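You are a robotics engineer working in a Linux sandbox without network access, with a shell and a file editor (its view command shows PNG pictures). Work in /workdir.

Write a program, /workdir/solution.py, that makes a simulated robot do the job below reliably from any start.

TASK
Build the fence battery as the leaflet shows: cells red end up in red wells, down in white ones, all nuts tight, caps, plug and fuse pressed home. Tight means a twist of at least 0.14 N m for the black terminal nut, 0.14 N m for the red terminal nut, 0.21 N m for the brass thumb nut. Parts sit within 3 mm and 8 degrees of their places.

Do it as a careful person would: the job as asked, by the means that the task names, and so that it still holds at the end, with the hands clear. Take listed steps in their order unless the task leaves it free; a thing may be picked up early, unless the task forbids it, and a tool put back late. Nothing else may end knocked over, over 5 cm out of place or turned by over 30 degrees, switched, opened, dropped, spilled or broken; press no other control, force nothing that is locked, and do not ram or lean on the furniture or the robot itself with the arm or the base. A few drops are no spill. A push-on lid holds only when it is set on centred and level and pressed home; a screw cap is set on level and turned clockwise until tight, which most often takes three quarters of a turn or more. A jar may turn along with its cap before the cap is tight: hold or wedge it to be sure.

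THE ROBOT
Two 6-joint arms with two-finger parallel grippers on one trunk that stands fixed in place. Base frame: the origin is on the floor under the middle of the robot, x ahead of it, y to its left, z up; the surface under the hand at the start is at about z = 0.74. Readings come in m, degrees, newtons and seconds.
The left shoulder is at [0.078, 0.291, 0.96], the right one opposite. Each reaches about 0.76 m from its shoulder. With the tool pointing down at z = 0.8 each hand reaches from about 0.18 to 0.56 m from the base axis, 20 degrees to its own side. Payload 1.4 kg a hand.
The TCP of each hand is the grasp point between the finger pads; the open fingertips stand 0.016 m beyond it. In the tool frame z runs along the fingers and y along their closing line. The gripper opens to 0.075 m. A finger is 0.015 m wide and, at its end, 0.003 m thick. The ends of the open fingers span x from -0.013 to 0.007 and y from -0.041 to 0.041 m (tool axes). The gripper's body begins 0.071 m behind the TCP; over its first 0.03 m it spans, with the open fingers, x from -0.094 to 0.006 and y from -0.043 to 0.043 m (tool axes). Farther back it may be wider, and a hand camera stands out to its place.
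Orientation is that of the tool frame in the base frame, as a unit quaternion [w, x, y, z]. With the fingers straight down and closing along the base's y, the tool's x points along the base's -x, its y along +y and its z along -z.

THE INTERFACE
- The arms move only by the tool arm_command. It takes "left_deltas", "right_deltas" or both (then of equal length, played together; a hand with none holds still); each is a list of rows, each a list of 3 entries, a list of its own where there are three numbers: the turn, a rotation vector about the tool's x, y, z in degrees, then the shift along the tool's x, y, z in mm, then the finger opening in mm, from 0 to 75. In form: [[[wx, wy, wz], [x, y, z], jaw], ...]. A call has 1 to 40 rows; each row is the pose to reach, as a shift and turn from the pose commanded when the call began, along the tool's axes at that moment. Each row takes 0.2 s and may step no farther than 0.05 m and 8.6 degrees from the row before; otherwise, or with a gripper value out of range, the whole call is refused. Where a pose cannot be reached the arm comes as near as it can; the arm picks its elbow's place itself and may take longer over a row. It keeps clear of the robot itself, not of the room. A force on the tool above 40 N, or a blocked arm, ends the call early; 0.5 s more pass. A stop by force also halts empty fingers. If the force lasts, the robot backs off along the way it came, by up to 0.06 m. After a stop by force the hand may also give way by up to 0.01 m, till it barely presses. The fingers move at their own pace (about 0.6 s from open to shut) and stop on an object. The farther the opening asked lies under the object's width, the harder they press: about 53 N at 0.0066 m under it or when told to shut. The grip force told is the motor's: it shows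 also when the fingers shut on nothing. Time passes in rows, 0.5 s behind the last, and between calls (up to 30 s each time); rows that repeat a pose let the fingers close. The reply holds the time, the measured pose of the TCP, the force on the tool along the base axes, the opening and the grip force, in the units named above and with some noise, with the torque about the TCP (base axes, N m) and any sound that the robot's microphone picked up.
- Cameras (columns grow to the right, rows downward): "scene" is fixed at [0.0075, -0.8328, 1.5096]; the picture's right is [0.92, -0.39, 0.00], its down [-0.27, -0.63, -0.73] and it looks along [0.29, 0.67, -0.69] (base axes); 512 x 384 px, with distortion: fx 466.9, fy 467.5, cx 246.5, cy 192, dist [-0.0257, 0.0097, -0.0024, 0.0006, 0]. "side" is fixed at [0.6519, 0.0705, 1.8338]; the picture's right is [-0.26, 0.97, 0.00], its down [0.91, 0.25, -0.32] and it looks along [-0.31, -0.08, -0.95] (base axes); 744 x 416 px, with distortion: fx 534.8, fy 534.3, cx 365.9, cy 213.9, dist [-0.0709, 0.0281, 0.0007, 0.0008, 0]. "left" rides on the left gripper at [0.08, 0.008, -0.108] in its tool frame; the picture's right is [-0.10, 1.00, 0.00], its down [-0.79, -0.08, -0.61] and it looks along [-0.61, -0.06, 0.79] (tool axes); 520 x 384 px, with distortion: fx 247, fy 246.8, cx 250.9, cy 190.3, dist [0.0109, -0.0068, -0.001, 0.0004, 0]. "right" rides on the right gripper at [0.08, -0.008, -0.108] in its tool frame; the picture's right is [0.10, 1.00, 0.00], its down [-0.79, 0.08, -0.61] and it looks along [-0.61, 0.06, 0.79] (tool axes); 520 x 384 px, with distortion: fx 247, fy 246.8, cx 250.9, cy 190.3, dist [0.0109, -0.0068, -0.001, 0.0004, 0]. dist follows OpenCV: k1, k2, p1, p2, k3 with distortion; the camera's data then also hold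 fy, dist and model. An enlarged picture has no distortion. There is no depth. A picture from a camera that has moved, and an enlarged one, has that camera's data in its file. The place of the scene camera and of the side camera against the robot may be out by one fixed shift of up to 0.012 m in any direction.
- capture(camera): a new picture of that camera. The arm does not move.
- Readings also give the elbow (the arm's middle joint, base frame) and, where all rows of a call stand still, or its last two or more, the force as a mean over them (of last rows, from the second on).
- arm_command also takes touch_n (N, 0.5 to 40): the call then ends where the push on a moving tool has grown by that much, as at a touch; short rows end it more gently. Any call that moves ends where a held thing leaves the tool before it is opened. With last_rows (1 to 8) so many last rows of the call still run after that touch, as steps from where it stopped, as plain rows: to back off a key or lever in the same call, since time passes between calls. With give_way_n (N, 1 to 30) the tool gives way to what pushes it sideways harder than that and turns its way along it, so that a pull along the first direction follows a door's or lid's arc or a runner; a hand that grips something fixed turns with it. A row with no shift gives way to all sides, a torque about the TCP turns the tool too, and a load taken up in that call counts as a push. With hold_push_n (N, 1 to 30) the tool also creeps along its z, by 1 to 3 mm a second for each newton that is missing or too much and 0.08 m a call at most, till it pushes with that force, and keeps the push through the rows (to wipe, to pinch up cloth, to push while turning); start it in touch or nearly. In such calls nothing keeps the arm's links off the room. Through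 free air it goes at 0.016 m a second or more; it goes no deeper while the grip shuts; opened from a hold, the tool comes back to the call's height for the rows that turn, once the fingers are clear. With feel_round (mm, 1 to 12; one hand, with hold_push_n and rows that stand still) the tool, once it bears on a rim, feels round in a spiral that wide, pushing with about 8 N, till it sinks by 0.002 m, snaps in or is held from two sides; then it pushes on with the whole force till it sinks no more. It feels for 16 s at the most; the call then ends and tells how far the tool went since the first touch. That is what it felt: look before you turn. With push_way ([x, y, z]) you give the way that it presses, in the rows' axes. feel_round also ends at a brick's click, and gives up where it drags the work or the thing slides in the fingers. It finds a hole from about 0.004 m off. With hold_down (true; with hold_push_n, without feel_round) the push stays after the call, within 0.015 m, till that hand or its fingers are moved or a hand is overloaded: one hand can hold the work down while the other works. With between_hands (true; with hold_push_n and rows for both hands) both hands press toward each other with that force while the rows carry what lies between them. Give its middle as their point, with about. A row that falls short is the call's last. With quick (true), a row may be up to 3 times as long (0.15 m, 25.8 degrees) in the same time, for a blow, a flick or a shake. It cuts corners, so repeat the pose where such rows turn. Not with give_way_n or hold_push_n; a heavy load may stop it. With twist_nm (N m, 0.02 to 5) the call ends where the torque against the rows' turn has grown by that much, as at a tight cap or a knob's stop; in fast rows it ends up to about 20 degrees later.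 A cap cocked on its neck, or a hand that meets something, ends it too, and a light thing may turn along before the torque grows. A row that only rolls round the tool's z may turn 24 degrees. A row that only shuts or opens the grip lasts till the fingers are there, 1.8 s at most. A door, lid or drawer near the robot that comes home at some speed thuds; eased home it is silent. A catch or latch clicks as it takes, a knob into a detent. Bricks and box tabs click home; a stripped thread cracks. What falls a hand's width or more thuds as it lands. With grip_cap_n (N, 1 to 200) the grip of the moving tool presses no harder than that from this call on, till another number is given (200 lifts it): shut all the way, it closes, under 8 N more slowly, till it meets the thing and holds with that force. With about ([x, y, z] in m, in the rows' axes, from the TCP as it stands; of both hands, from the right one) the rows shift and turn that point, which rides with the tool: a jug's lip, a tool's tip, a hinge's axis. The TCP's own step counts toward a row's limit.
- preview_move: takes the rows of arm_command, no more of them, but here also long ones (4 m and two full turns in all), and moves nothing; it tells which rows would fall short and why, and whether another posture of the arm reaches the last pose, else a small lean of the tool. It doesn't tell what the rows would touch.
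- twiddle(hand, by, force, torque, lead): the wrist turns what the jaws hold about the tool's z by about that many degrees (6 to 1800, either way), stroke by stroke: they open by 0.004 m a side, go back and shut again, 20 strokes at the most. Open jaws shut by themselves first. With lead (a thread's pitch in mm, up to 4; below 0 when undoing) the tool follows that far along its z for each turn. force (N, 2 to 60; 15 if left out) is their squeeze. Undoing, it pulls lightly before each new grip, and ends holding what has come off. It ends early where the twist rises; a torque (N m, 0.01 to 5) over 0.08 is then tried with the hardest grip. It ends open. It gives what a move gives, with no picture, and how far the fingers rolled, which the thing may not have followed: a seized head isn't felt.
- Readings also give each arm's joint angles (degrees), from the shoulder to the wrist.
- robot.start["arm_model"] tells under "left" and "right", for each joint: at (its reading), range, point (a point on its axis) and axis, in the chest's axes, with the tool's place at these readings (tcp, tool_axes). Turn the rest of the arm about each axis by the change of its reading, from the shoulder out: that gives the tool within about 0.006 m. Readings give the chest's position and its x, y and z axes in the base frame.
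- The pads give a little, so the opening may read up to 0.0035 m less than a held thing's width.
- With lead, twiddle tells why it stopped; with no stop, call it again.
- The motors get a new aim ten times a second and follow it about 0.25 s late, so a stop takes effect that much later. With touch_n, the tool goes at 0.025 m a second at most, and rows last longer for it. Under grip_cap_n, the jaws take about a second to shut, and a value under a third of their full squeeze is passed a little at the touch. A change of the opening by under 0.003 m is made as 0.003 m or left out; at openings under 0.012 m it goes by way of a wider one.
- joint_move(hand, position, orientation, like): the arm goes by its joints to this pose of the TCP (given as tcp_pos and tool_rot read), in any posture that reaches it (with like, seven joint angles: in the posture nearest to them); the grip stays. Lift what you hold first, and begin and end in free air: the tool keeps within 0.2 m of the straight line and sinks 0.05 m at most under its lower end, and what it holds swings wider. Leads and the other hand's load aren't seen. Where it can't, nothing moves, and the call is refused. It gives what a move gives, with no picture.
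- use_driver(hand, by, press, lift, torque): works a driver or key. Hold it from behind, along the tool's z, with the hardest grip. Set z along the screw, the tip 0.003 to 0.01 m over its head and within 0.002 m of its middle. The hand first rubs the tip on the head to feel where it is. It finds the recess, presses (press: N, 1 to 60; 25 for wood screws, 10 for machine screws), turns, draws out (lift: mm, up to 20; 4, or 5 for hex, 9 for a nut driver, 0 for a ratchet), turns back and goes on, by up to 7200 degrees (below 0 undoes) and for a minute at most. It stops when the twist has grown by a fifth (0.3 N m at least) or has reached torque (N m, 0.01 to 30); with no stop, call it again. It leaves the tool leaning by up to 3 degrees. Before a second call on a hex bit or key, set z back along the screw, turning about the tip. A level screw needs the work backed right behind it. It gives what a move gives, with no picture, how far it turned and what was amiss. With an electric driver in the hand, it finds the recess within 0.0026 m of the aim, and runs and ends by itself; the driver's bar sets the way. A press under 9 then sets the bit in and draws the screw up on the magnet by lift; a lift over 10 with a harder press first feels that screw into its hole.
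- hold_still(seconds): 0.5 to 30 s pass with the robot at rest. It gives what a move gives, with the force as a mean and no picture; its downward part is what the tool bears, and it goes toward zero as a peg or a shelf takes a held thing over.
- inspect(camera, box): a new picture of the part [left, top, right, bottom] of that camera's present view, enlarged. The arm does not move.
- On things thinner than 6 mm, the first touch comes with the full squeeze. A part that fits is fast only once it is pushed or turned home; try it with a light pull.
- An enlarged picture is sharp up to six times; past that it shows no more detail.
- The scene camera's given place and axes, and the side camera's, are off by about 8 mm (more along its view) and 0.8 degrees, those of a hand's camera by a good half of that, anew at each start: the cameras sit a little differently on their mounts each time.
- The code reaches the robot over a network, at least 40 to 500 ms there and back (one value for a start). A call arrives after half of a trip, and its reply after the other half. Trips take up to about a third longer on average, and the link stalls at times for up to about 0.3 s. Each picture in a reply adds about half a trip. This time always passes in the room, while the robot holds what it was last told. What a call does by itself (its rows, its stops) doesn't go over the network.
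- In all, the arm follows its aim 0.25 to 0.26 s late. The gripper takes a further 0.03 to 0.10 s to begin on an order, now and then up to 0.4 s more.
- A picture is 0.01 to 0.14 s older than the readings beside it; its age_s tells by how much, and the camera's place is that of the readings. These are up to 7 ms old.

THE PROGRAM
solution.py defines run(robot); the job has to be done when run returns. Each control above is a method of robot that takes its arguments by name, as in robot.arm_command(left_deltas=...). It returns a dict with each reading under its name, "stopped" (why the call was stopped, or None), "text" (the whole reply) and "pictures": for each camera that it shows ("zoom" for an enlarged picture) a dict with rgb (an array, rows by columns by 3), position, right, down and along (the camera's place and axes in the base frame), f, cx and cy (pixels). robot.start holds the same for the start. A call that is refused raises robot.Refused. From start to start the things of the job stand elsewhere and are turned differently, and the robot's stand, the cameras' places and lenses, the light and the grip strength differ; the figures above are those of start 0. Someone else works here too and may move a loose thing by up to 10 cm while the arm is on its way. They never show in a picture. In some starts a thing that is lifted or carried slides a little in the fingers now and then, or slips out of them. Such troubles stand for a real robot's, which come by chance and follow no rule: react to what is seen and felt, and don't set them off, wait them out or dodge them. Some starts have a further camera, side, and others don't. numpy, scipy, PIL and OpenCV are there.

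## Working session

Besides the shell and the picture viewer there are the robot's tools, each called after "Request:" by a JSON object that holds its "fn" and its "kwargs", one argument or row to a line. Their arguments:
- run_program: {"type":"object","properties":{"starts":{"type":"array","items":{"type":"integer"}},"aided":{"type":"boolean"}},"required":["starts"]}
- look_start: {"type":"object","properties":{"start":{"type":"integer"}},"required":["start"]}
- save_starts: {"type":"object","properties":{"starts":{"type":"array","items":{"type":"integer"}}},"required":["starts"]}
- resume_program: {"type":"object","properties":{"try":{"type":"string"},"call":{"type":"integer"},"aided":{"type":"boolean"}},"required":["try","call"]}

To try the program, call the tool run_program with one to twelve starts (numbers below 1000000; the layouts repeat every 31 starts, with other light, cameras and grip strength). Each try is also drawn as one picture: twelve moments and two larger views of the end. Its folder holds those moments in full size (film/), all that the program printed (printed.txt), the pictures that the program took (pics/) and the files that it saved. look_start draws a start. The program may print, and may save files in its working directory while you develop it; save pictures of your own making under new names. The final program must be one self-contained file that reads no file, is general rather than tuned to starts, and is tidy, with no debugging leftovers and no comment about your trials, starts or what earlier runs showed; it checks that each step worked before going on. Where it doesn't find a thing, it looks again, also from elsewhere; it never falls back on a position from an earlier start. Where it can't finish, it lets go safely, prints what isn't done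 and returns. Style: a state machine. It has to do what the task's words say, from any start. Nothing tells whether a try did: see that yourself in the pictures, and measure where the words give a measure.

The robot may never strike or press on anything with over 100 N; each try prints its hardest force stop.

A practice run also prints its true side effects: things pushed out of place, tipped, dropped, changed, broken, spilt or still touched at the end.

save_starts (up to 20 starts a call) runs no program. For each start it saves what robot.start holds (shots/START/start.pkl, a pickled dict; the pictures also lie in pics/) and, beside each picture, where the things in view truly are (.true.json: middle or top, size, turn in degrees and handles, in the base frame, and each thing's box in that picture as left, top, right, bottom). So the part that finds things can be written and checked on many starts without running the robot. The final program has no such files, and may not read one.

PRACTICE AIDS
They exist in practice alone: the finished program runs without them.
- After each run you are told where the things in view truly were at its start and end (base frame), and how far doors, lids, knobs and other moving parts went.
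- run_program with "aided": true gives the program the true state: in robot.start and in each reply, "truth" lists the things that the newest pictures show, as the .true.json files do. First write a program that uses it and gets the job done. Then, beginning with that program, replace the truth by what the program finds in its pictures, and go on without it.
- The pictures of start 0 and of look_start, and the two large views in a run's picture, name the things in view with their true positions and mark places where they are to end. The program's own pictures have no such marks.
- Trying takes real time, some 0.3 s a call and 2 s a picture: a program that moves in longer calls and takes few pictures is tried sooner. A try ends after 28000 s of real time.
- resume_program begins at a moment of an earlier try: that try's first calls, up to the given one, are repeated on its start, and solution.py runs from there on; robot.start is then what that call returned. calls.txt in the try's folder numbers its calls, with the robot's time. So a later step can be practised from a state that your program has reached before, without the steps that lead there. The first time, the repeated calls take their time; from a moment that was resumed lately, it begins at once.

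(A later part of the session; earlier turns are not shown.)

```bash
cd /workdir && cat src/c_vision.py src/d_arm.py
```

```text
# ---------------------------------------------------------------- pictures

CHROMA = 2.5


def tones(rgb):
    """Colours on a scale on which hue counts for more than light and shade do."""
    logs = np.log(rgb + 35)
    return (CHROMA * logs - (CHROMA - 1) * logs.mean(-1, keepdims=True)) / 2


class View:
    """A picture without distortion and the pose of the camera that took it."""

    def __init__(self, picture):
        self.rgb, self.f = picture['rgb'], picture['f']
        self.centre = np.array([picture['cx'], picture['cy']])
        if 'dist' in picture:
            lens = np.array([[self.f, 0, picture['cx']], [0, picture['fy'], picture['cy']], [0, 0, 1]])
            plain = np.array([[self.f, 0, picture['cx']], [0, self.f, picture['cy']], [0, 0, 1]])
            self.rgb = cv2.undistort(self.rgb, lens, np.array(picture['dist'], float), None, plain)
        axes = np.c_[picture['right'], picture['down'], picture['along']]
        self.read = frame(picture['position'], Rotation.from_matrix(axes).as_matrix())
        self.pose = self.read
        self.smooth = cv2.GaussianBlur(self.rgb.astype(np.float32), (0, 0), .8)
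        self.tones, self.riders = tones(self.smooth), []

    def pixels(self, points):
        q = apply(inv(self.pose), points)
        return self.centre + self.f * q[..., :2] / np.maximum(q[..., 2:], MM)

    def rays(self, uv):
        uv = np.reshape(uv, (-1, 2))
        return unit(np.c_[(uv - self.centre) / self.f, np.ones(len(uv))] @ self.pose[:3, :3].T)

    def ground(self, uv, z):
        """The points at height z that these pixels show."""
        rays, eye = self.rays(uv), self.pose[:3, 3]
        return eye + rays * ((z - eye[2]) / np.minimum(rays[:, 2:], -.05))

    @staticmethod
    def sample(image, uv):
        uv = uv.astype(np.float32)
        return cv2.remap(image, uv[..., 0], uv[..., 1], cv2.INTER_LINEAR, borderMode=cv2.BORDER_REPLICATE)

    def inside(self, uv, rim=3):
        return (uv > rim).all(-1) & (uv < np.array(self.rgb.shape[1::-1]) - 1 - rim).all(-1)

    def carried(self):
        """The shapes that ride with the camera: the fingers and what they hold."""
        return [(self.pose @ pose, shape) for pose, shape in self.riders]


class Edges:
    """Points on the outline of a thing that a view should show, with the colour step across each."""

    def __init__(self, view, pose, shape, others, step):
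        eye = view.pose[:3, 3]
        parts = [(*part, np.full(len(part[0]), k)) for k, solid in enumerate(shape.solids)
                 for part in solid.outline(apply(inv(pose), eye), step)]
        points, along, owner = (np.concatenate(x) for x in zip(*parts))
        world = apply(pose, points)
        uv = view.pixels(world)
        keep = view.inside(uv) & ((world - eye) @ view.pose[:3, 2] > .02)
        points, along, owner, world, uv = (x[keep] for x in (points, along, owner, world, uv))
        normal = unit(view.pixels(apply(pose, points + along * 1e-4)) - uv)[:, ::-1] * [-1, 1]
        probes = np.vstack([uv + normal * side for side in (.3, -.3, 2.5, -2.5)])
        rays = view.rays(probes)
        own, rest = cast([(pose, shape)], eye, rays), cast(others + view.carried(), eye, rays)
        front = own[0] < rest[0] + 3 * MM
        depth, colour = np.where(front, own[0], rest[0]).reshape(4, -1), tones(np.where(front[:, None], own[1], rest[1]).reshape(4, -1, 3))
        far, change = norm(world - eye, axis=1), colour[0] - colour[1]
        keep = ((depth[:2].max(0) > far - 1.5 * MM) & (depth[:2].min(0) > far - 4 * MM)
                & (norm(change, axis=1) > np.maximum(.15, 2 * norm(colour[:2] - colour[2:], axis=2).max(0))))
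        self.view, self.pose = view, pose
        self.points, self.owner, self.uv, self.normal, self.change = (
            x[keep] for x in (points, owner, uv, normal, unit(change)))

    def __len__(self):
        return len(self.points)

    def _along(self, uv):
        """The picture's colour at these pixels, measured along each point's expected step."""
        return np.einsum('pkc,pc->pk', self.view.sample(self.view.tones, uv), self.change)

    def peaks(self, reach):
        """Offsets across the outline at which the picture has such a step, and how clear each is."""
        offsets = np.arange(-reach - 2, reach + 2.1, .5)
        line = self.view.sample(self.view.tones, self.uv[:, None] + self.normal[:, None] * offsets[:, None])
        step = line[:, 4:] - line[:, :-4]
        step = np.maximum(np.einsum('pkc,pc->pk', step, self.change), .45 * norm(step, axis=2))
        a, m, b = step[:, :-2], step[:, 1:-1], step[:, 2:]
        peak = (m > a) & (m >= b) & (m > .025)
        place = offsets[3:-3] + peak * .25 * (a - b) / np.minimum(a + b - 2 * m, -1e-6)
        return place, peak * np.minimum(m / .15, 1) * np.minimum(m / (m.max(1, keepdims=True) + 1e-6) + .3, 1)

    def slopes(self):
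        """Pixels across the outline for each unit of shift and turn of the thing."""
        return np.stack([((self.view.pixels(apply(self.pose @ screw(x), self.points)) - self.uv) * self.normal).sum(1)
                         for x in np.eye(6) * 1e-5], 1) / 1e-5

    def scores(self, poses, across):
        """How well the outline fits, from 0 to the number of its points, with the thing at each of these poses."""
        total = []
        for some in np.array_split(poses, len(poses) // 4000 + 1):
            uv = self.view.pixels(apply(some, self.points)).swapaxes(0, 1)
            side = self.normal[:, None] * max(across, 1.5)
            step = self._along(uv + side) - self._along(uv - side)
            total.append((np.clip(step / .2, -.4, 1) * self.view.inside(uv)).sum(0))
        return np.concatenate(total)


class Faces:
    """Points on the faces of a thing that a view should show, with their colours."""

    def __init__(self, view, pose, shape, others):
        eye, uv = view.pose[:3, 3], view.pixels(apply(pose, shape.corners))
        grid = np.stack(np.meshgrid(*np.linspace(uv.min(0), uv.max(0), 15)[1:-1].T), -1).reshape(-1, 2)
        rays = view.rays(grid)
        depth, _, paint = cast([(pose, shape)], eye, rays)
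        solid = np.isin(paint, list(LOOKS))
        keep = solid & view.inside(grid) & (depth < cast(others + view.carried(), eye, rays)[0] + MM)
        self.view, self.shown = view, keep.sum() / max(1, solid.sum())
        self.points, self.paint = apply(inv(pose), eye + rays[keep] * depth[keep, None]), paint[keep]

    def likeness(self, poses, most=200):
        """The share of the points that have their colour, with the thing at each of these poses."""
        product, total = np.ones(len(poses)), 0.
        for name in set(self.paint):
            points = self.points[self.paint == name]
            uv = self.view.pixels(apply(poses, points[::len(points) // most + 1]))
            share = LOOKS[name](*np.moveaxis(self.view.sample(self.view.smooth, uv), -1, 0)).mean(-1)
            product, total = product * (.03 + .97 * share) ** len(points) ** .5, total + len(points) ** .5
        return product ** (1 / total) if total else 0 * product


def search(views, guess, shape, others, reach, stride, step=2 * MM, axes=np.eye(3)):
    """The pose on a grid round a guess at which a thing's outline fits best, and how well (0 to 1).

    reach gives the extent of the grid along three axes and as a turn about the last of them."""
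    edges = [e for e in (Edges(v, guess, shape, others, step) for v in views) if len(e)]
    count = sum(map(len, edges))
    if count < 8:
        return guess, 0.
    strides = [stride] * 3 + [stride / shape.radius * 1.3]
    grid = np.stack(np.meshgrid(*(np.arange(-int(r / s), int(r / s) + 1) * s for r, s in zip(reach, strides))), -1).reshape(-1, 4)
    poses = moved(guess, np.c_[grid[:, :3] @ axes.T, np.outer(grid[:, 3], axes[:, 2])])
    score = sum(e.scores(poses, .7 * stride * e.view.f / norm(guess[:3, 3] - e.view.pose[:3, 3])) for e in edges) / count
    best = (score - .03 * ((grid / (np.array(reach) + 1e-9)) ** 2).sum(1)).argmax()
    return poses[best], score[best]


class Fit:
    """The pose near a guess at which a thing's outline meets the edges in one or more views.

    spread holds the expected error of the guess along and about the given axes, else the thing's own;
    within is how far from the outline the edges are sought."""

    FLAW, INDEPENDENT = .25 * MM, 60

    def __init__(self, views, guess, shape, others, spread, within, step=3 * MM, axes=None):
        self.pose, self.score, self.info, self.count = guess, 0., np.zeros((6, 6)), 0
        scale = np.kron(np.eye(2), np.eye(3) if axes is None else guess[:3, :3].T @ axes) / spread
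        prior, drift = scale @ scale.T, np.zeros(6)
        size = np.median([view.f / norm(apply(guess, shape.middle) - view.pose[:3, 3]) for view in views])
        first, last = max(6, within * size), max(3, 2 * self.FLAW * size)
        for reach in np.geomspace(first, last, 2 + round(np.log(first / last) / .6)).round():
            self.edges = [e for e in (Edges(v, self.pose, shape, others, step) for v in views) if len(e)]
            self.count = sum(map(len, self.edges))
            if self.count < 8:
                self.score = 0.
                return
            place, weight = (np.concatenate(x) for x in zip(*(e.peaks(reach) for e in self.edges)))
            slopes, x = np.concatenate([e.slopes() for e in self.edges]), np.zeros(6)
            flaw = (self.FLAW * norm(slopes[:, :3], axis=1)) ** 2
            share = 1 / (1 + self.count / self.INDEPENDENT)
            for blur in np.geomspace(reach * .6, max(.6, reach * .15), 8):
                w = weight * np.exp(-.5 * ((place - (slopes @ x)[:, None]) / blur) ** 2)
                total = w.sum(1)
                self.found = total / (total + .15)
                weighted = slopes.T * self.found * share / (.3 * blur ** 2 + .1 + flaw)
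                self.info = weighted @ slopes
                x = np.linalg.solve(self.info + prior, weighted @ ((w * place).sum(1) / (total + 1e-9)) - prior @ drift)
            self.pose = self.pose @ screw(x)
            drift = gap(np.eye(4), inv(guess) @ self.pose)
            self.score = float(self.found.mean())



def plainest(*fits):
    """The first of some fits, unless a later one is clearly better."""
    return max(fits, key=lambda fit: fit.score + .07 * (fit is fits[0]))

# ---------------------------------------------------------------- one arm

JOINTS = [0, 1, 3, 4, 5, 6]
DEAD_BAND = np.array([.15, 1.15, .9, .7, .8, .68]) * DEG
SHAKE_NEAR, SHAKE_FAR = np.array([[.6, 3.5, -4., 2.3, .9, 1.15], [.6, 4.3, -5.3, 2.9, .9, 1.15]]) * DEG
SHAKE_ROWS = np.array([2, 1, 1, 1, 2, 2])
STIFFNESS = np.array([80., 80, 80, 10, 10, 10])
WRIST = np.array([0, 0, 0, 1, 1, 1])
FINGERTIP = np.array([0, 0, .016])
CAMERA_SIZE = np.array([520, 384])


class Chain:
    """The kinematics of an arm as its motors tell them."""

    SQUARE = np.array([0, 0, 90, 90, 90, 0]) * DEG
    LEAST_BEND = 16 * DEG

    def __init__(self, start, side):
        model, chest = start['arm_model'][side], np.array(start['chest position'])
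        self.zero = np.array(model['at'])[JOINTS] * DEG
        self.low, self.high = (np.array(model['range'])[JOINTS] * DEG).T
        self.points, self.axes = np.array(model['point'])[JOINTS] + chest, unit(np.array(model['axis'])[JOINTS])
        self.tool = frame(model['tcp'] + chest, Rotation.from_matrix(np.transpose(model['tool_axes'])).as_matrix())
        tool, points, axes = self.forward(self.SQUARE)
        wrist = np.r_[points[5, :2], points[4, 2]]
        self.wrist_in_tool, self.wrist_length = apply(inv(tool), wrist), norm(wrist - points[3])
        self.shoulder, self.upper, self.fore = points[1] - points[0], norm(points[2] - points[1]), points[3] - points[2]
        self.signs = np.sign(axes[np.arange(6), [2, 1, 1, 1, 0, 2]])

    def forward(self, q):
        """The tool's pose, and the joints' points and axes."""
        turns = turn(self.axes * (q - self.zero)[..., None])
        rot, pos, points, axes = np.eye(3), np.zeros(q.shape[:-1] + (3,)), [], []
        for i in range(6):
            points.append(rot @ self.points[i] + pos)
            rot = rot @ turns[..., i, :, :]
            axes.append(rot @ self.axes[i])
            pos = points[i] - rot @ self.points[i]
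        return frame(pos, rot) @ self.tool, np.stack(points, -2), np.stack(axes, -2)

    def jacobian(self, q):
        pose, points, axes = self.forward(q)
        return pose, np.vstack([np.cross(axes, pose[:3, 3] - points).T, axes.T])

    def inverse(self, goal):
        """Joint angles for tool poses, and how much more the elbow is bent than it has to be."""
        wrist = goal[..., :3, 3] + goal[..., :3, :3] @ self.wrist_in_tool - self.points[0]
        heading = np.arctan2(wrist[..., 1], wrist[..., 0])
        rot = about(2, -heading) @ goal[..., :3, :3] @ DOWNWARD
        pitch, side = np.arctan2(-rot[..., 0, 2], rot[..., 2, 2]), -np.arcsin(np.clip(rot[..., 1, 2], -1, 1))
        roll = np.arctan2(rot[..., 1, 0], rot[..., 1, 1])
        ahead = norm(wrist[..., :2], axis=-1) - self.wrist_length * np.sin(pitch) - self.shoulder[0]
        above = wrist[..., 2] + self.wrist_length * np.cos(pitch) - self.shoulder[2]
        fore = norm(self.fore)
        cosine = (ahead ** 2 + above ** 2 - self.upper ** 2 - fore ** 2) / (2 * self.upper * fore)
        bend = np.arccos(np.clip(cosine, -1, np.cos(self.LEAST_BEND)))
        lean = np.arctan2(ahead, above) - np.arctan2(fore * np.sin(bend), self.upper + fore * np.cos(bend))
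        elbow = bend - np.arctan2(self.fore[0], self.fore[2])
        angles = np.stack([heading, lean, elbow, -pitch - lean - elbow, side, roll], -1)
        return self.SQUARE + self.signs * angles, np.arccos(np.clip(cosine, -1, 1)) - self.LEAST_BEND


class Calibration:
    """Where the hand's camera truly is at given motor angles, learnt from views of a known thing.

    The unknowns: the arm's base, the camera's mount, and for each joint an offset, its play and a ripple."""

    SPREAD = np.r_[30 * MM, 30 * MM, 10 * MM, .8 * DEG, .8 * DEG, 4 * DEG, [1.2 * MM] * 3, [.3 * DEG] * 3,
                   np.array([1, 1, 1, 3, 3, 3]) * DEG, [.04 * DEG] * 6, [.15 * DEG] * 12]
    USUAL = np.r_[np.zeros(18), np.array([.17, .06, .01, .02, .095, .07]) * DEG, np.zeros(12)]
    NOISE = np.r_[[.4 * MM] * 3, [.07 * DEG] * 3]

    def __init__(self, chain, mount):
        self.chain, self.mount = chain, mount
        self.x, self.seen = self.USUAL.copy(), []

    def offsets(self, q, way):
        fixed, play, sine, cosine = self.x[12:].reshape(4, 6)
        return fixed - play * way + sine * np.sin(2 * q) + cosine * np.cos(2 * q)

    def base(self):
        foot = frame(self.chain.points[0])
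        return foot @ screw(self.x[:6]) @ inv(foot)

    def true_mount(self):
        return self.mount @ screw(self.x[6:12])

    def camera(self, q, way):
        return self.base() @ self.chain.forward(q + self.offsets(q, way))[0] @ self.true_mount()

    def _slopes(self, q, way):
        base = self.base()
        tool, points, axes = self.chain.forward(q + self.offsets(q, way))
        pose, points, axes = base @ tool @ self.true_mount(), apply(base, points), axes @ base[:3, :3].T
        joints = np.vstack([np.cross(axes, pose[:3, 3] - points).T, axes.T])
        foot = np.eye(6)
        foot[:3, 3:] = -skew(pose[:3, 3] - points[0])
        terms = [joints * factor for factor in (1, -way, np.sin(2 * q), np.cos(2 * q))]
        return pose, np.hstack([foot, np.kron(np.eye(2), pose[:3, :3]), *terms])

    def learn(self, q, way, pose, covariance):
        self.seen = self.seen[:14] + self.seen[14:][-45:]
        self.seen.append((q, way, pose, inv(covariance + np.diag(self.NOISE ** 2))))
        for _ in range(3 if len(self.seen) < 6 else 1):
            normal, pull = np.diag(self.SPREAD ** -2.), (self.USUAL - self.x) / self.SPREAD ** 2
            for q, way, pose, weight in self.seen:
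                guess, slopes = self._slopes(q, way)
                miss = gap(guess, pose)
                trust = 1 / (1 + miss @ weight @ miss / 40) if len(self.seen) > 5 else 1
                normal += trust * slopes.T @ weight @ slopes
                pull += trust * slopes.T @ weight @ miss
            self.x = self.x + np.linalg.solve(normal, pull)


class Arm:
    """Moves one arm in true coordinates and takes pictures with its camera."""

    PAD_GIVE = 1.2

    def __init__(self, robot, side):
        self.robot, self.side, self.sign = robot, side, 1 if side == 'left' else -1
        self.chain = Chain(robot.start, side)
        self.way, self.jaw, self.load = np.zeros(6), 75., None
        self.droop, self.droop_weight = np.array([0, .6, 1.4, 0, 0, 0]) * DEG, np.array([np.inf, .5, .2, np.inf, np.inf, np.inf])
        self._note(robot.start)
        self.aim, self.goal, self.adrift = self.q.copy(), self.q.copy(), True
        first = View(robot.start['pictures'][side])
        self.lens = first.f, first.centre
        self.given_mount = inv(self.chain.forward(self.q)[0]) @ first.read
        self.calibration = Calibration(self.chain, self.given_mount)

    # -- readings and kinematics

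    def _note(self, reply):
        self.reply = reply
        q = np.array(reply[self.side + '_joint angles'])[JOINTS] * DEG
        pose, jac = self.chain.jacobian(q)
        miss = reply[self.side + '_tcp_pos'] - pose[:3, 3]
        self.q = q + jac[:3].T @ np.linalg.solve(jac[:3] @ jac[:3].T + .02 * np.eye(3), miss)
        self.opening = reply[self.side + '_opening'] / MM
        self.force = np.array(reply.get(self.side + '_mean force', reply[self.side + '_force']))

    @property
    def mount(self):
        return self.calibration.mount

    def tool_at(self, q, way=0.):
        return self.calibration.camera(q, way) @ inv(self.mount)

    def tool(self):
        return self.tool_at(self.q, self.way)

    def solve(self, goal):
        """Motor angles that put the true tool at the goals, and the angle to spare; below zero: out of reach."""
        cal, chain = self.calibration, self.chain
        link, bend = chain.inverse(inv(cal.base()) @ goal @ self.mount @ inv(cal.true_mount()))
        q = link - cal.offsets(link - cal.offsets(link, 0.), 0.)
        low, high = chain.low + 4 * DEG, chain.high - 4 * DEG
        return np.clip(q, low, high), np.minimum(bend, np.minimum(q - low, high - q).min(-1))

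    def bearing(self, point):
        way = point - apply(self.calibration.base(), self.chain.points[0])
        return np.arctan2(way[..., 1], way[..., 0])

    # -- motion

    def anchor(self):
        """Make the commanded pose a known one, which it is not at the start and after a stop."""
        pose = self.chain.forward(self.aim)[0]
        turned = np.roll(Rotation.from_matrix(pose[:3, :3]).as_quat(), 1)
        with suppress(self.robot.Refused):
            self._note(self.robot.joint_move(hand=self.side, position=pose[:3, 3].tolist(), orientation=turned.tolist(),
                                             like=np.insert(self.aim / DEG, 2, 0).tolist()))
            self.adrift = bool(self.reply['stopped'])

    def send(self, aims, jaw=None, **options):
        """Play a list of aims for the motors, one row each; True if they all ran."""
        self.jaw = self.jaw if jaw is None else float(np.clip(jaw, 0, 75))
        if self.adrift:
            self.anchor()
        for i in range(0, len(aims), 40):
            chunk = np.array(aims[i:i + 40])
            steps = inv(self.chain.forward(self.aim)[0]) @ self.chain.forward(chunk)[0]
            rows = [[(rotvec(s[:3, :3]) / DEG).tolist(), (s[:3, 3] / MM).tolist(), self.jaw] for s in steps]
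            self._note(self.robot.arm_command(**{self.side + '_deltas': rows}, **options))
            for change in np.diff(np.vstack([self.aim, chunk]), axis=0):
                self.way = np.clip(self.way + change / (DEAD_BAND + .1 * DEG), -1, 1)
            self.aim = chunk[-1]
            if self.reply['stopped']:
                self.aim, self.goal, self.adrift = self.rest_aim(self.q), self.q.copy(), True
                return False
        return True

    def steps(self, start, waypoints, length=.036, angle=7 * DEG):
        """Motor angles along straight lines in joint space, in steps that a row may take."""
        path = []
        for q in waypoints:
            poses = self.chain.forward(np.linspace(start, q, 9))[0]
            way = 8 * gap(poses[:-1], poses[1:])
            n = int(np.ceil(max(norm(way[:, :3], axis=1).max() / length, norm(way[:, 3:], axis=1).max() / angle,
                                np.abs(q - start).max() / (1.3 * angle), .1)))
            path += [start + (q - start) * k / n for k in range(1, n + 1)]
            start = q
        return path

    def line(self, start, goal, step=.01):
        """Motor angles along the straight way between two true poses."""
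        way = gap(start, goal)
        n = int(np.ceil(max(norm(way[:3]) / step, norm(way[3:]) / (5 * DEG), .1)))
        return list(self.solve(moved(start, np.outer(np.arange(1, n + 1) / n, way)))[0])

    def strain(self, q, force, point):
        """How far the aims must lie beyond q for this point of the tool to push with this force."""
        tool, jac = self.chain.jacobian(np.asarray(q))
        return jac.T @ np.r_[force, np.cross(tool[:3, :3] @ point, force)] / STIFFNESS

    def rest_aim(self, q, push=0.):
        """The aims with which the motors would stand at q without friction, pushing the load down with that force."""
        aim = q + self.droop * self.chain.jacobian(q)[1][2]
        if self.load is None:
            return aim + self.strain(q, -push * UP, FINGERTIP)
        return aim + self.strain(q, (self.load.kind.weight - push) * UP, self.load.in_hand[:3, 3])

    def follow(self, path, jaw=None, rest=1, push=0., **options):
        """Run along motor angles, leading each joint by its friction."""
        aims, last, lead = [], self.goal, np.clip((self.aim - self.rest_aim(self.goal, push)) / DEAD_BAND, -1, 1)
        for q in path:
            lead = np.clip(lead + (q - last) / (.25 * DEG), -1, 1)
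            aims.append(self.rest_aim(q, push) + .8 * lead * DEAD_BAND)
            last = q
        self.goal, pace = last, 2 if options.get('quick') else 1
        return self.send(self.steps(self.aim, aims, pace * .048, pace * 8.3 * DEG) + aims[-1:] * rest, jaw, **options)

    def tremble(self, aims, size=1., jaw=None, **options):
        """Play aims with a tremble that takes the friction out of the joints and dies away at the end."""
        far = np.clip((abs(self.chain.jacobian(self.q)[1][2, 1]) - .3) / .25, 0, 1)
        rows = np.arange(-len(aims), 8)[:, None] // SHAKE_ROWS
        sizes = np.minimum(1, 1 - .7 * (rows + 1) * SHAKE_ROWS / 8) * (-1.) ** rows * size
        aims = np.array(aims + aims[-1:] * 10) + np.vstack([sizes, np.zeros((2, 6))]) * (SHAKE_NEAR + far * (SHAKE_FAR - SHAKE_NEAR))
        done = self.send(self.steps(self.aim, aims, .1, 16 * DEG), jaw, quick=True, **options)
        self.way = self.way * (size == 0)
        return done

    def shake(self, path, jaw=None, push=0.):
        """Run along motor angles, trembling; the downward push may be one number for each step.

        Friction counts in the force that stops the arm, so after a stop it goes on with less of a tremble."""
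        aims, first = [self.rest_aim(q, f) for q, f in zip(path, push * np.ones(len(path)))], 0
        for size in 1, .7, .4:
            self.goal = path[-1]
            if self.tremble(aims[first:], size, jaw):
                return
            first = norm(np.array(path) - self.q, axis=1).argmin()
        raise Trouble(f'the {self.side} arm is blocked')

    def settle(self, goal, within=1.2 * MM, tries=3, point=(0, 0, 0)):
        """Bring the tool in free air to a nearby pose, exactly; returns by how much the point misses its place."""
        q = self.solve(goal)[0]
        lever = self.chain.jacobian(q)[1][2]
        for _ in range(tries):
            self.shake(self.steps(self.goal, [q], .008, 2 * DEG))
            self.droop_weight = .9 * self.droop_weight + lever ** 2
            self.droop = self.droop + np.clip(q - self.q, -.7 * DEG, .7 * DEG) * lever / self.droop_weight
            miss = norm((apply(self.tool(), point) - apply(goal, point)) * [1, 1, .6])
            if miss < within:
                break
        return miss

    def landing(self, target):
        """The turns of the shoulder and the wrist that bring the foot of the load to a pose, and the foot's slopes."""
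        tool, jac = self.tool(), self.chain.jacobian(self.q)[1]
        foot = tool @ self.load.in_hand
        slopes = np.vstack([jac[:3] - skew(foot[:3, 3] - tool[:3, 3]) @ jac[3:], jac[5]])
        turns = np.zeros(6)
        turns[[1, 3, 4, 5]] = np.linalg.solve(slopes[:, [1, 3, 4, 5]], gap(foot, target)[[0, 1, 2, 5]] * [1, 1, 1, self.load.kind.sides > 0])
        return turns, slopes

    def trim(self, target, within=.8 * MM, tries=2):
        """Set the wrist so that the shoulder alone will bring the foot of the load down on the target."""
        for attempt in range(tries + 1):
            turns, slopes = self.landing(target)
            miss = slopes @ (turns * WRIST)
            miss = norm((miss - slopes[:, 1] * miss[2] / slopes[2, 1]) * [1, 1, 1, .04])
            if miss < within + attempt * .3 * MM or attempt == tries:
                return miss
            self.tremble([self.aim + turns * WRIST * (.7 if attempt else 1)] * 2, WRIST)

    def land(self, target, beyond=7 * MM):
        """Lower the load by the shoulder alone, on an arc that friction cannot bend."""
        turns, slopes = self.landing(target)
        shoulder = np.eye(6)[1]
        first = shoulder * (self.rest_aim(self.q) + DEAD_BAND - self.aim)
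        rest = shoulder * (turns[1] - beyond / slopes[2, 1])
        self.send([self.aim + first + rest * k for k in (0, .25, .5, .75, 1, 1)])
        self.goal = self.q.copy()

    def set_jaw(self, jaw, rows=3, **options):
        self.send([self.aim] * rows, jaw, **options)

    # -- pictures

    def pixels(self, camera, points):
        p = apply(inv(camera), points)
        return self.lens[1] + self.lens[0] * p[..., :2] / np.maximum(p[..., 2:], .02)

    def look(self, points=None, zoom=6.):
        """A picture, enlarged round the given true points if there are any."""
        low, high = np.zeros(2), CAMERA_SIZE
        if points is not None:
            uv = np.clip(self.pixels(self.calibration.camera(self.q, self.way), points), 0, CAMERA_SIZE)
            half = CAMERA_SIZE / 2 * np.clip((np.ptp(uv, axis=0) / CAMERA_SIZE).max(), 1 / zoom, 1)
            middle = np.clip((uv.min(0) + uv.max(0)) / 2, half, CAMERA_SIZE - half)
            low, high = middle - half, middle + half
        view = View(self.robot.inspect(camera=self.side, box=[round(v) for v in (*low, *high)])['pictures']['zoom'])
        view.q, view.way = self.chain.inverse(view.read @ inv(self.given_mount))[0], self.way.copy()
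        view.pose = self.calibration.camera(view.q, view.way)
        view.tool = view.pose @ inv(self.mount)
        view.riders = [(inv(self.mount), gripper_shadow(self.opening))]
        if self.load:
            view.riders.append((inv(self.mount) @ self.load.in_hand, self.load.kind.shape))
        return view

    def gripping(self, width):
        return abs(self.opening - (width - self.PAD_GIVE)) < 2.2

    def find_fingers(self):
        """Measure where the camera sits on the gripper; True if the fingers showed clearly."""
        mount = self.given_mount
        for jaw, zoom, spread in ((60, 1.5, 6 * MM), (16, 4, 1.5 * MM), (60, 4, .7 * MM)):
            self.set_jaw(jaw, 4)
            shape = Shape(*fingers(self.opening))
            view = self.look(apply(self.tool(), shape.corners[shape.corners[:, 2] > -.02] * 1.2), zoom)
            view.pose, view.riders = mount, []
            guess = search([view], np.eye(4), shape, [], [3 * spread] * 3 + [0], spread / 4)[0]
            fit = Fit([view], guess, shape, [], [spread] * 3 + [.004] * 3, MM + spread / 2, MM)
            mount = inv(fit.pose) @ mount
        self.calibration.mount = mount
        return fit.score > .6
```

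```bash
cd /workdir && cat src/e_find.py src/g_bench.py
```

```text
# ---------------------------------------------------------------- finding things

def blobs(mask, least):
    """The pixel coordinates of each patch in a mask, the largest first."""
    count, labels, stats, _ = cv2.connectedComponentsWithStats(mask.astype(np.uint8))
    order = sorted(range(1, count), key=lambda k: -stats[k, cv2.CC_STAT_AREA])
    return [np.argwhere(labels == k)[:, ::-1].astype(float) for k in order if stats[k, cv2.CC_STAT_AREA] >= least]


def spot_holder(view, fitted=()):
    """The holder as this view shows it, found by its yellow rail with no guess; None if it isn't there."""
    r, g, b = view.smooth.transpose(2, 0, 1)
    yellow = cv2.morphologyEx(((b < .5 * g) & (g > .66 * r) & (g < 1.1 * r) & (r > 60)).astype(np.uint8),
                              cv2.MORPH_CLOSE, np.ones((7, 7), np.uint8))
    found = []
    for patch in blobs(yellow, 300)[:3]:
        points = view.ground(patch, TABLE_Z + .035)
        corners = cv2.boxPoints(cv2.minAreaRect(points[:, :2].astype(np.float32)))
        long_side = max(corners[1] - corners[0], corners[2] - corners[1], key=norm)
        yaw = wrap(np.arctan2(long_side[1], long_side[0]) - np.pi / 2, np.pi)
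        guess = level([*corners.mean(0), TABLE_Z], yaw) @ frame([.068, 0, 0])
        guess = search([view], guess, HOLDER, [TABLE] + [(guess @ p, s) for p, s in fitted], [.04, .04, 0, 9 * DEG], 4 * MM, 7 * MM)[0]
        found.append(Fit([view], guess, HOLDER, [(guess @ p, s) for p, s in fitted], [.03] * 3 + [.08] * 3, .02))
        if found[-1].score > .68:
            break
    best = max(found, key=lambda f: f.score, default=None)
    return best if best and best.score > (.5 if fitted else .6) and best.count > 300 else None


class Sighting:
    """A part of some kind as one view shows it near a guess."""

    def __init__(self, view, kind, guess, others, reach=5 * MM):
        shape, upright = kind.shape, lean_of(guess) < 45 * DEG
        turns, spin = .14 if kind.sides or not upright else 0, .06 if kind.sides else 1e-5
        trials = [(guess, .05 if upright else .1)]
        if upright:
            uneven = np.ptp(heights(others, apply(guess, kind.skin * (1 if kind.sides else .7))).clip(0)) > 2 * MM
            trials = [(level(guess[:3, 3], yaw_of(guess)), .006)] + trials * bool(uneven)
        fits = [Fit([view], search([view], pose, shape, others, [reach, reach, 4 * MM, turns], 1.1 * MM + reach / 20)[0], shape, others,
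                    [.002] * 3 + [lean, lean, spin], 2 * MM, 1.5 * MM) for pose, lean in trials]
        fit = plainest(*fits)
        faces = Faces(view, fit.pose, shape, others)
        self.pose, self.middle = fit.pose, apply(fit.pose, shape.middle)
        self.score = fit.score * faces.likeness(fit.pose[None])[0] * min(1, faces.shown / .5)


def agreed(sightings):
    """The best sighting of each place, the best first, with a higher score where other views agree."""
    groups = []
    for seen in sorted(sightings, key=lambda s: -s.score):
        group = next((g for g in groups if norm(g[0].middle - seen.middle) < .016), None)
        groups.append([seen]) if group is None else group.append(seen)
    best = [copy(g[0]) for g in groups]
    for seen, group in zip(best, groups):
        seen.score += .2 * sum(s.score for s in group[1:3])
    return sorted(best, key=lambda s: -s.score)


def on_tray(trays, points):
    return np.any([(np.abs(apply(inv(pose), points)[..., :2]) < shape.solids[0].size).all(-1) for pose, shape in trays], 0)


def candidates(view, kind, rests, trays, most):
    """The poses at which the view looks most like a part of this kind, resting in one of the given ways."""
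    size, middle = np.array(view.rgb.shape[1::-1]), kind.height / 2
    stride = max(3, 2.5 * MM * view.f / norm(view.ground(size / 2, TRAY_Z)[0] - view.pose[:3, 3]))
    grid = np.stack(np.meshgrid(*(np.arange(stride, n, stride) for n in size)), -1).reshape(-1, 2)
    found = []
    for backdrop, z in ((WOOD, TRAY_Z), (TABLE, TABLE_Z)):
        spots, centre = (view.ground(uv, z + middle) - middle * UP for uv in (grid, size / 2))
        spots = spots[on_tray(trays, spots) == (backdrop is WOOD)]
        for rest in rests if len(spots) else ():
            poses, sample = moved(rest, spots), moved(rest, centre[0])
            likeness = Faces(view, sample, kind.shape, []).likeness(poses, 5)
            like = np.flatnonzero(likeness > .45)
            edges = Edges(view, sample, kind.shape, [backdrop], kind.shape.radius / 7) if len(like) else ()
            if len(edges):
                score = edges.scores(poses[like], .7 * stride) / len(edges) * likeness[like]
                found += [(score[k], poses[like[k]]) for k in np.argsort(-score)[:60] if score[k] > .2]
    chosen = []
    for _, pose in sorted(found, key=lambda f: -f[0]):
        if len(chosen) < most and all(norm(apply(pose, kind.shape.middle) - apply(p, kind.shape.middle)) > .02 for p in chosen):
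            chosen.append(pose)
    return chosen

# ---------------------------------------------------------------- the bench

class Bench:
    """What is known of the table, and the arms that work on it."""

    def __init__(self, robot):
        self.left, self.right = Arm(robot, 'left'), Arm(robot, 'right')
        self.holder, self.leaflet, self.trays, self.parts, self.mirages = None, [], [], [], []
        self.holder_lost, self.taken = False, []

    def scene(self, *but):
        """All that is known to stand on the table, as (pose, shape)."""
        fixed = [] if self.holder is None else [(self.holder, HOLDER)]
        return [TABLE] + fixed + self.leaflet + self.trays + [(p.pose, p.kind.shape) for p in self.parts if p not in but and p.pose is not None]

    def relief(self, arm, *but):
        return Relief(self.scene(*but) + [(arm.calibration.base(), STAND)])

    # -- moving about

    def travel(self, arm, goal, jaw=None, rest=2):
        """Go to a pose in free air, over whatever stands in the way."""
        jaw = arm.jaw if jaw is None else jaw
        relief, start = self.relief(arm), arm.tool_at(arm.goal)
        skin = hand_points(arm.opening if arm.load else max(jaw, arm.opening))
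        if arm.load:
            skin = np.vstack([skin, apply(arm.load.in_hand, arm.load.kind.skin)])
        routes = []
        for height in min(start[2, 3], goal[2, 3]) + np.array([0, .02, .04, .06, .085, .11, .14, .17, .2]):
            over = [raised(pose, max(0, height - pose[2, 3])) for pose in (start, goal)]
            up, down = arm.line(start, over[0], .025), arm.line(over[1], goal, .025)
            across = arm.steps(up[-1], [arm.solve(over[1])[0]])
            poses = arm.tool_at(np.array(arm.steps(up[-1], across, .008, 2 * DEG)))
            ends = np.minimum(*(norm(gap(poses, pose) * [1, 1, 1, .1, .1, .1], axis=1) for pose in (start, goal)))
            points = apply(raised(poses, -np.minimum(ends * .6, .028)), skin)
            short = (np.minimum(ends * .4, .012) - 2 * MM - relief.room(points)).max()
            routes.append((max(short, 0), len(routes), [up, across, down]))
            if short <= 0:
                break
        path, last = [], arm.goal
        for leg in min(routes)[2]:
            if np.abs(leg[-1] - last).max() > 1e-3:
                path, last = path + path[-1:] + leg, leg[-1]
        if not arm.follow(path or [last], jaw, rest):
            raise Trouble(f'the {arm.side} arm was stopped on its way')

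    def park(self, arm):
        spot = frame([.22, arm.sign * .44, .97], pointing(arm.sign * 25 * DEG, 10 * DEG))
        if norm(apply(arm.calibration.base(), spot[:3, 3]) - arm.tool()[:3, 3]) > .03:
            self.travel(arm, arm.calibration.base() @ spot, rest=0)

    def check_fingers(self, arm):
        for y, tilt in ((.14, 5), (.05, 15), (.22, 0)):
            self.travel(arm, frame([.3, arm.sign * y - .08, .96], pointing(0, tilt * DEG)))
            if arm.find_fingers():
                return
        raise Trouble(f'the {arm.side} fingers did not show clearly in their camera')

    def other(self, arm):
        return self.left if arm is self.right else self.right

    def take_turn(self, arm):
        """Have the other arm make room."""
        self.park(self.other(arm))

    # -- looking

    def in_sight(self, arm, tools, points):
        """For each tool pose, whether all the points show above the fingers."""
        uv = arm.pixels(tools @ arm.mount, points)
        tips = arm.pixels(arm.mount, np.array([[.007, 0, .02]]))[0]
        return ((uv > 2) & (uv < [CAMERA_SIZE[0] - 2, tips[1]])).all((-1, -2))

    def vantage(self, arm, points, far=.24, heading=0., slant=20 * DEG, lowest=.9):
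        """A tool pose from which the camera sees the points: best that far off, along that heading and slant."""
        target, relief = points.mean(0), self.relief(arm)
        grid = np.meshgrid(np.arange(-90, 91, 30) * DEG, np.arange(0, 51, 10) * DEG, np.array([10, 18, 26]) * DEG, far * np.array([1, 1.2, 1.45, 1.8]))
        turned, tilt, off, distance = (g.ravel() for g in grid)
        tilt = tilt - 10 * DEG
        rot = pointing(arm.bearing(target) + turned, tilt)
        sight = np.c_[-np.sin(off), 0 * off, np.cos(off)] * distance[:, None] + arm.mount[:3, 3]
        tools = frame(target - (rot @ sight[..., None])[..., 0], rot)
        cost = (np.abs(turned - heading) + 2 * np.abs(tilt + off - slant) + 1.5 * (distance / far - 1)
                + 5 * ~self.in_sight(arm, tools, points) + 50 * (arm.solve(tools)[1] < 2 * DEG) + 50 * (tools[:, 2, 3] < lowest))
        skin = hand_points(75)
        for k in np.argsort(cost):
            if cost[k] < 50 and relief.room(apply(raised(tools[k], -.015), skin)) > .01:
                return tools[k]
        return None

    def learn_from(self, arm, view, fit):
        """Tell the arm's calibration where this fit of the holder puts its camera."""
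        pose = self.holder @ inv(fit.pose) @ view.pose
        lever = np.eye(6)
        lever[:3, 3:] = -skew(pose[:3, 3] - self.holder[:3, 3])
        lever = lever @ np.kron(np.eye(2), self.holder[:3, :3])
        arm.calibration.learn(view.q, view.way, pose, lever @ inv(fit.info + np.eye(6)) @ lever.T)

    def find_holder(self):
        arm = self.right
        for pos, yaw, tilt in (((.32, -.12, .98), 0, 18), ((.28, -.2, .97), 0, 3), ((.42, -.08, .98), 0, 25),
                               ((.32, -.02, .97), 0, 12), ((.34, -.3, .98), 0, 20)):
            self.travel(arm, frame(pos, pointing(yaw * DEG, tilt * DEG)))
            view = arm.look()
            fit = spot_holder(view)
            if fit:
                tcp = frame(arm.tool()[:3, 3])
                upright = tcp @ frame(rot=turn(np.cross(fit.pose[:3, 2], UP))) @ inv(tcp) @ fit.pose
                self.holder = level([*upright[:2, 3], TABLE_Z], yaw_of(upright))
                self.learn_from(arm, view, fit)
                return
        raise Trouble('the cell holder was not found')

    def find_holder_again(self):
        """Look for the holder, with all that is fitted to it, after it has been moved."""
        fitted = [(inv(self.holder) @ p.pose, p.kind.shape) for p in self.parts if p.fitted]
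        for arm, heading in product((self.right, self.left), np.array([0, 45, -45]) * DEG):
            self.take_turn(arm)
            if self.go_to_see(arm, apply(self.holder, circle(.17, 4) - [.04, 0, 0]), .38, heading, lowest=.99):
                fit = spot_holder(arm.look(), fitted)
                if fit:
                    self.shift_holder(level([*fit.pose[:2, 3], TABLE_Z], yaw_of(fit.pose)))
                    self.holder_lost = False
                    return
        raise Trouble('the cell holder was not found again')

    def gaze(self, arm, target, heading, tilt, roll, far):
        """A tool pose from which the camera sees the target clear of the fingers; None if there is none."""
        rot = pointing(arm.bearing(target) + heading * DEG, tilt * DEG) @ about(0, roll * DEG)
        pos = target - rot @ (unit(np.array([-.33, 0, .94])) * far + arm.mount[:3, 3])
        pos[2] = max(pos[2], .925)
        return frame(pos, rot) if arm.solve(frame(pos, rot))[1] > 0 and pos[0] > .22 else None

    def calibrate(self, arm):
        """Learn the arm's errors from views of the holder; returns these views."""
        target, views = apply(self.holder, [-.01, 0, .03]), []
        for heading, tilt, roll, far in ((0, 20, 0, .33), (35, 30, -6, .3), (60, 8, 6, .27), (20, 0, -6, .26), (0, 36, 6, .28),
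                                         (-25, 5, 6, .3), (-60, 10, -6, .27), (-40, 30, 0, .3), (0, 12, 0, .23)):
            goals = (self.gaze(arm, target, heading, tilt + more, roll, far + more * .002) for more in range(0, 40, 6))
            goal = next((g for g in goals if g is not None), None)
            if goal is None:
                continue
            self.travel(arm, goal)
            view = arm.look(apply(self.holder, HOLDER.corners * 1.15) if arm.calibration.seen else None)
            fit = Fit([view], self.holder, HOLDER, [], [.01] * 3 + [.03] * 3, .013) if arm.calibration.seen else None
            if not fit or fit.score < .62:
                fit = spot_holder(view)
            if fit:
                self.learn_from(arm, view, fit)
                view.pose = self.holder @ inv(fit.pose) @ view.pose
                views.append(view)
        if len(arm.calibration.seen) < 4:
            raise Trouble(f'the {arm.side} camera saw too little of the holder')
        return views

    def see_holder(self, arm, near):
        """The holder's pose as this arm sees it round a point; what is known of its place follows suit."""
        corners = apply(self.holder, HOLDER.corners)
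        view, others = arm.look(corners[norm((corners - near)[:, :2], axis=1) < .1], 3), self.scene()[2:]
        spread = [.002, .002, .001, .004, .004, .01]
        fit = Fit([view], self.holder, HOLDER, others, spread, 4 * MM, 2 * MM)
        if fit.score < .5:
            guess = search([view], self.holder, HOLDER, others, [.016, .016, 0, 6 * DEG], 2 * MM, 5 * MM)[0]
            fit = plainest(fit, Fit([view], guess, HOLDER, others, spread, 4 * MM, 2 * MM))
        if fit.score < .3:
            self.holder_lost = True
            raise Trouble('the cell holder is not where it was seen')
        local = apply(inv(fit.pose), near)
        self.shift_holder(level([*near[:2], TABLE_Z], yaw_of(fit.pose)) @ frame([*-local[:2], 0]))
        return fit.pose

    def shift_holder(self, pose):
        for part in self.parts:
            if part.fitted:
                part.pose = pose @ inv(self.holder) @ part.pose
        self.holder = pose

    def find_leaflet(self, views):
        """Where the leaflet stands behind the holder; if it does not show, the room there is kept free."""
        pose, score = search(views, self.holder @ frame([.24, 0, 0]), LEAFLET, self.scene(), [.1, .08, 0, 16 * DEG], 6 * MM, 8 * MM)
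        self.leaflet = [(pose if score > .3 else self.holder @ frame([.17, 0, 0]), LEAFLET)]

    def find_tray(self, arm):
        """Find the tray on this arm's side of the holder; returns close views of it and of the table round it."""
        shape, guess, views = LEFT_TRAY if arm is self.left else RIGHT_TRAY, self.holder @ frame([.03, arm.sign * .3, 0]), []
        for heading in np.array([0, 45, -45]) * DEG:
            if self.go_to_see(arm, apply(guess, circle(.16, 4)), .38, heading, lowest=.98):
                views.append(arm.look())
                pose, score = search(views, guess, shape, self.scene(), [.11, .07, 0, 14 * DEG], 6 * MM, 10 * MM)
                if score > .35:
                    tiles = self.survey(arm, self.patches(pose))
                    pose = search(tiles, pose, shape, self.scene(), [.012, .012, 0, 2 * DEG], 2 * MM, 10 * MM)[0]
                    fit = Fit(tiles, pose, shape, self.scene(), [.004, .004, 1e-5, 1e-5, 1e-5, .02], 8 * MM, 5 * MM)
                    self.trays.append((fit.pose, shape))
                    return tiles
        raise Trouble(f'the {arm.side} tray was not found')

    def go_to_see(self, arm, points, *how, **more):
        pose = self.vantage(arm, points, *how, **more)
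        if pose is not None:
            self.travel(arm, pose)
        return pose is not None

    @staticmethod
    def patches(tray):
        """Spots that cover a tray and the table round it."""
        return apply(tray, [(x, y * (-1) ** i, .015) for i, x in enumerate((.16, .04, -.08, -.2)) for y in (-.14, 0, .14)])

    def survey(self, arm, spots, heading=0.):
        """Pictures of the patches of table round these spots."""
        views = []
        for spot in spots:
            patch = spot + circle(.11, 8)
            eye = (arm.tool() @ arm.mount)[:3, 3]
            if not views or not self.in_sight(arm, arm.tool(), patch) or unit(eye - spot)[2] < .78:
                self.go_to_see(arm, patch, .33, heading, lowest=.93)
            views.append(arm.look(patch))
        return views

    # -- parts

    def locate(self, views, kinds):
        """Find in these views the parts of these kinds whose places are not known."""
        for kind in kinds:
            missing = [p for p in self.parts if p.kind is kind and p.pose is None and p.in_hand is None]
            sightings = []
            for rests in (kind.standing, kind.fallen) if missing else ():
                sightings += [Sighting(view, kind, pose, self.scene()) for view in views
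                              for pose in candidates(view, kind, rests, self.trays, len(missing) + 1) if self.may_lie(view, kind, pose)]
                best = [s for s in agreed(sightings) if not any(k is kind and norm(s.middle - at) < .012 for k, at in self.mirages)]
                if len(best) >= len(missing) and best[len(missing) - 1].score > .55:
                    break
            for part, seen in zip(missing, best if missing else ()):
                part.pose = seen.pose if seen.score > .25 else None

    def may_lie(self, view, kind, pose):
        """Whether this is a free place on a tray or on the table."""
        middle = apply(pose, kind.shape.middle)
        ring = view.pixels(middle * [1, 1, 0] + TABLE_Z * UP + circle(kind.shape.radius + .012, 24))
        green = LOOKS['table'](*view.sample(view.smooth, ring[None])[0].T).mean()
        taken = any(norm(apply(p.pose, p.kind.shape.middle) - middle) < .016 for p in self.parts if p.pose is not None)
        return not taken and heights(self.scene(*self.parts), middle[None])[0] < TRAY_Z + .015 and (on_tray(self.trays, middle) or green > .25)

    def lose(self, part):
        part.last_seen, part.pose = part.pose[:3, 3], None

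    def look_for(self, part):
        """Search for a lost part: round the place where it was last, then everywhere, from changing sides."""
        near = self.trays[part.kind in LEFT_KINDS][0][:3, 3] if part.last_seen is None else part.last_seen
        first = self.left if apply(inv(self.holder), near)[1] > 0 else self.right
        close = near * [1, 1, 0] + TRAY_Z * UP + np.vstack([[0, 0, 0], circle(.11, 6)])
        middle = apply(self.holder, [(x, y, .01) for x, y in ((-.14, -.07), (-.14, .07), (.15, .07), (.15, -.07))])
        rounds = [(first, close, 0)]
        for heading in np.array([0, 60, -60]) * DEG:
            for arm in first, self.other(first):
                tray = next(pose for pose, shape in self.trays if (shape is LEFT_TRAY) == (arm is self.left))
                rounds.append((arm, np.vstack([self.patches(tray), middle]), heading))
        for arm, spots, heading in rounds:
            self.take_turn(arm)
            self.locate(self.survey(arm, spots, heading), [part.kind])
            if part.pose is not None:
                return
        raise Trouble(f'a {part.kind.name} was not found')

    def free_spots(self, part):
        """Places on the trays at which a part can be set down."""
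        grid = [(x, y, .009) for x in np.arange(-.135, .14, .03) for y in np.arange(-.105, .11, .03)]
        spots = np.vstack([apply(pose, grid) for pose, _ in self.trays])
        reach = max(.022, part.kind.shape.radius * .7)
        ground = spots[:, None] + 2 * MM * UP + np.vstack([circle(reach * k, 16) for k in (.1, .55, 1)])
        tried = [any(norm(spot - other) < .04 for other in self.taken) for spot in spots]
        return spots[(Relief(self.scene(part)).room(ground) >= .008) & ~np.array(tried)]
```

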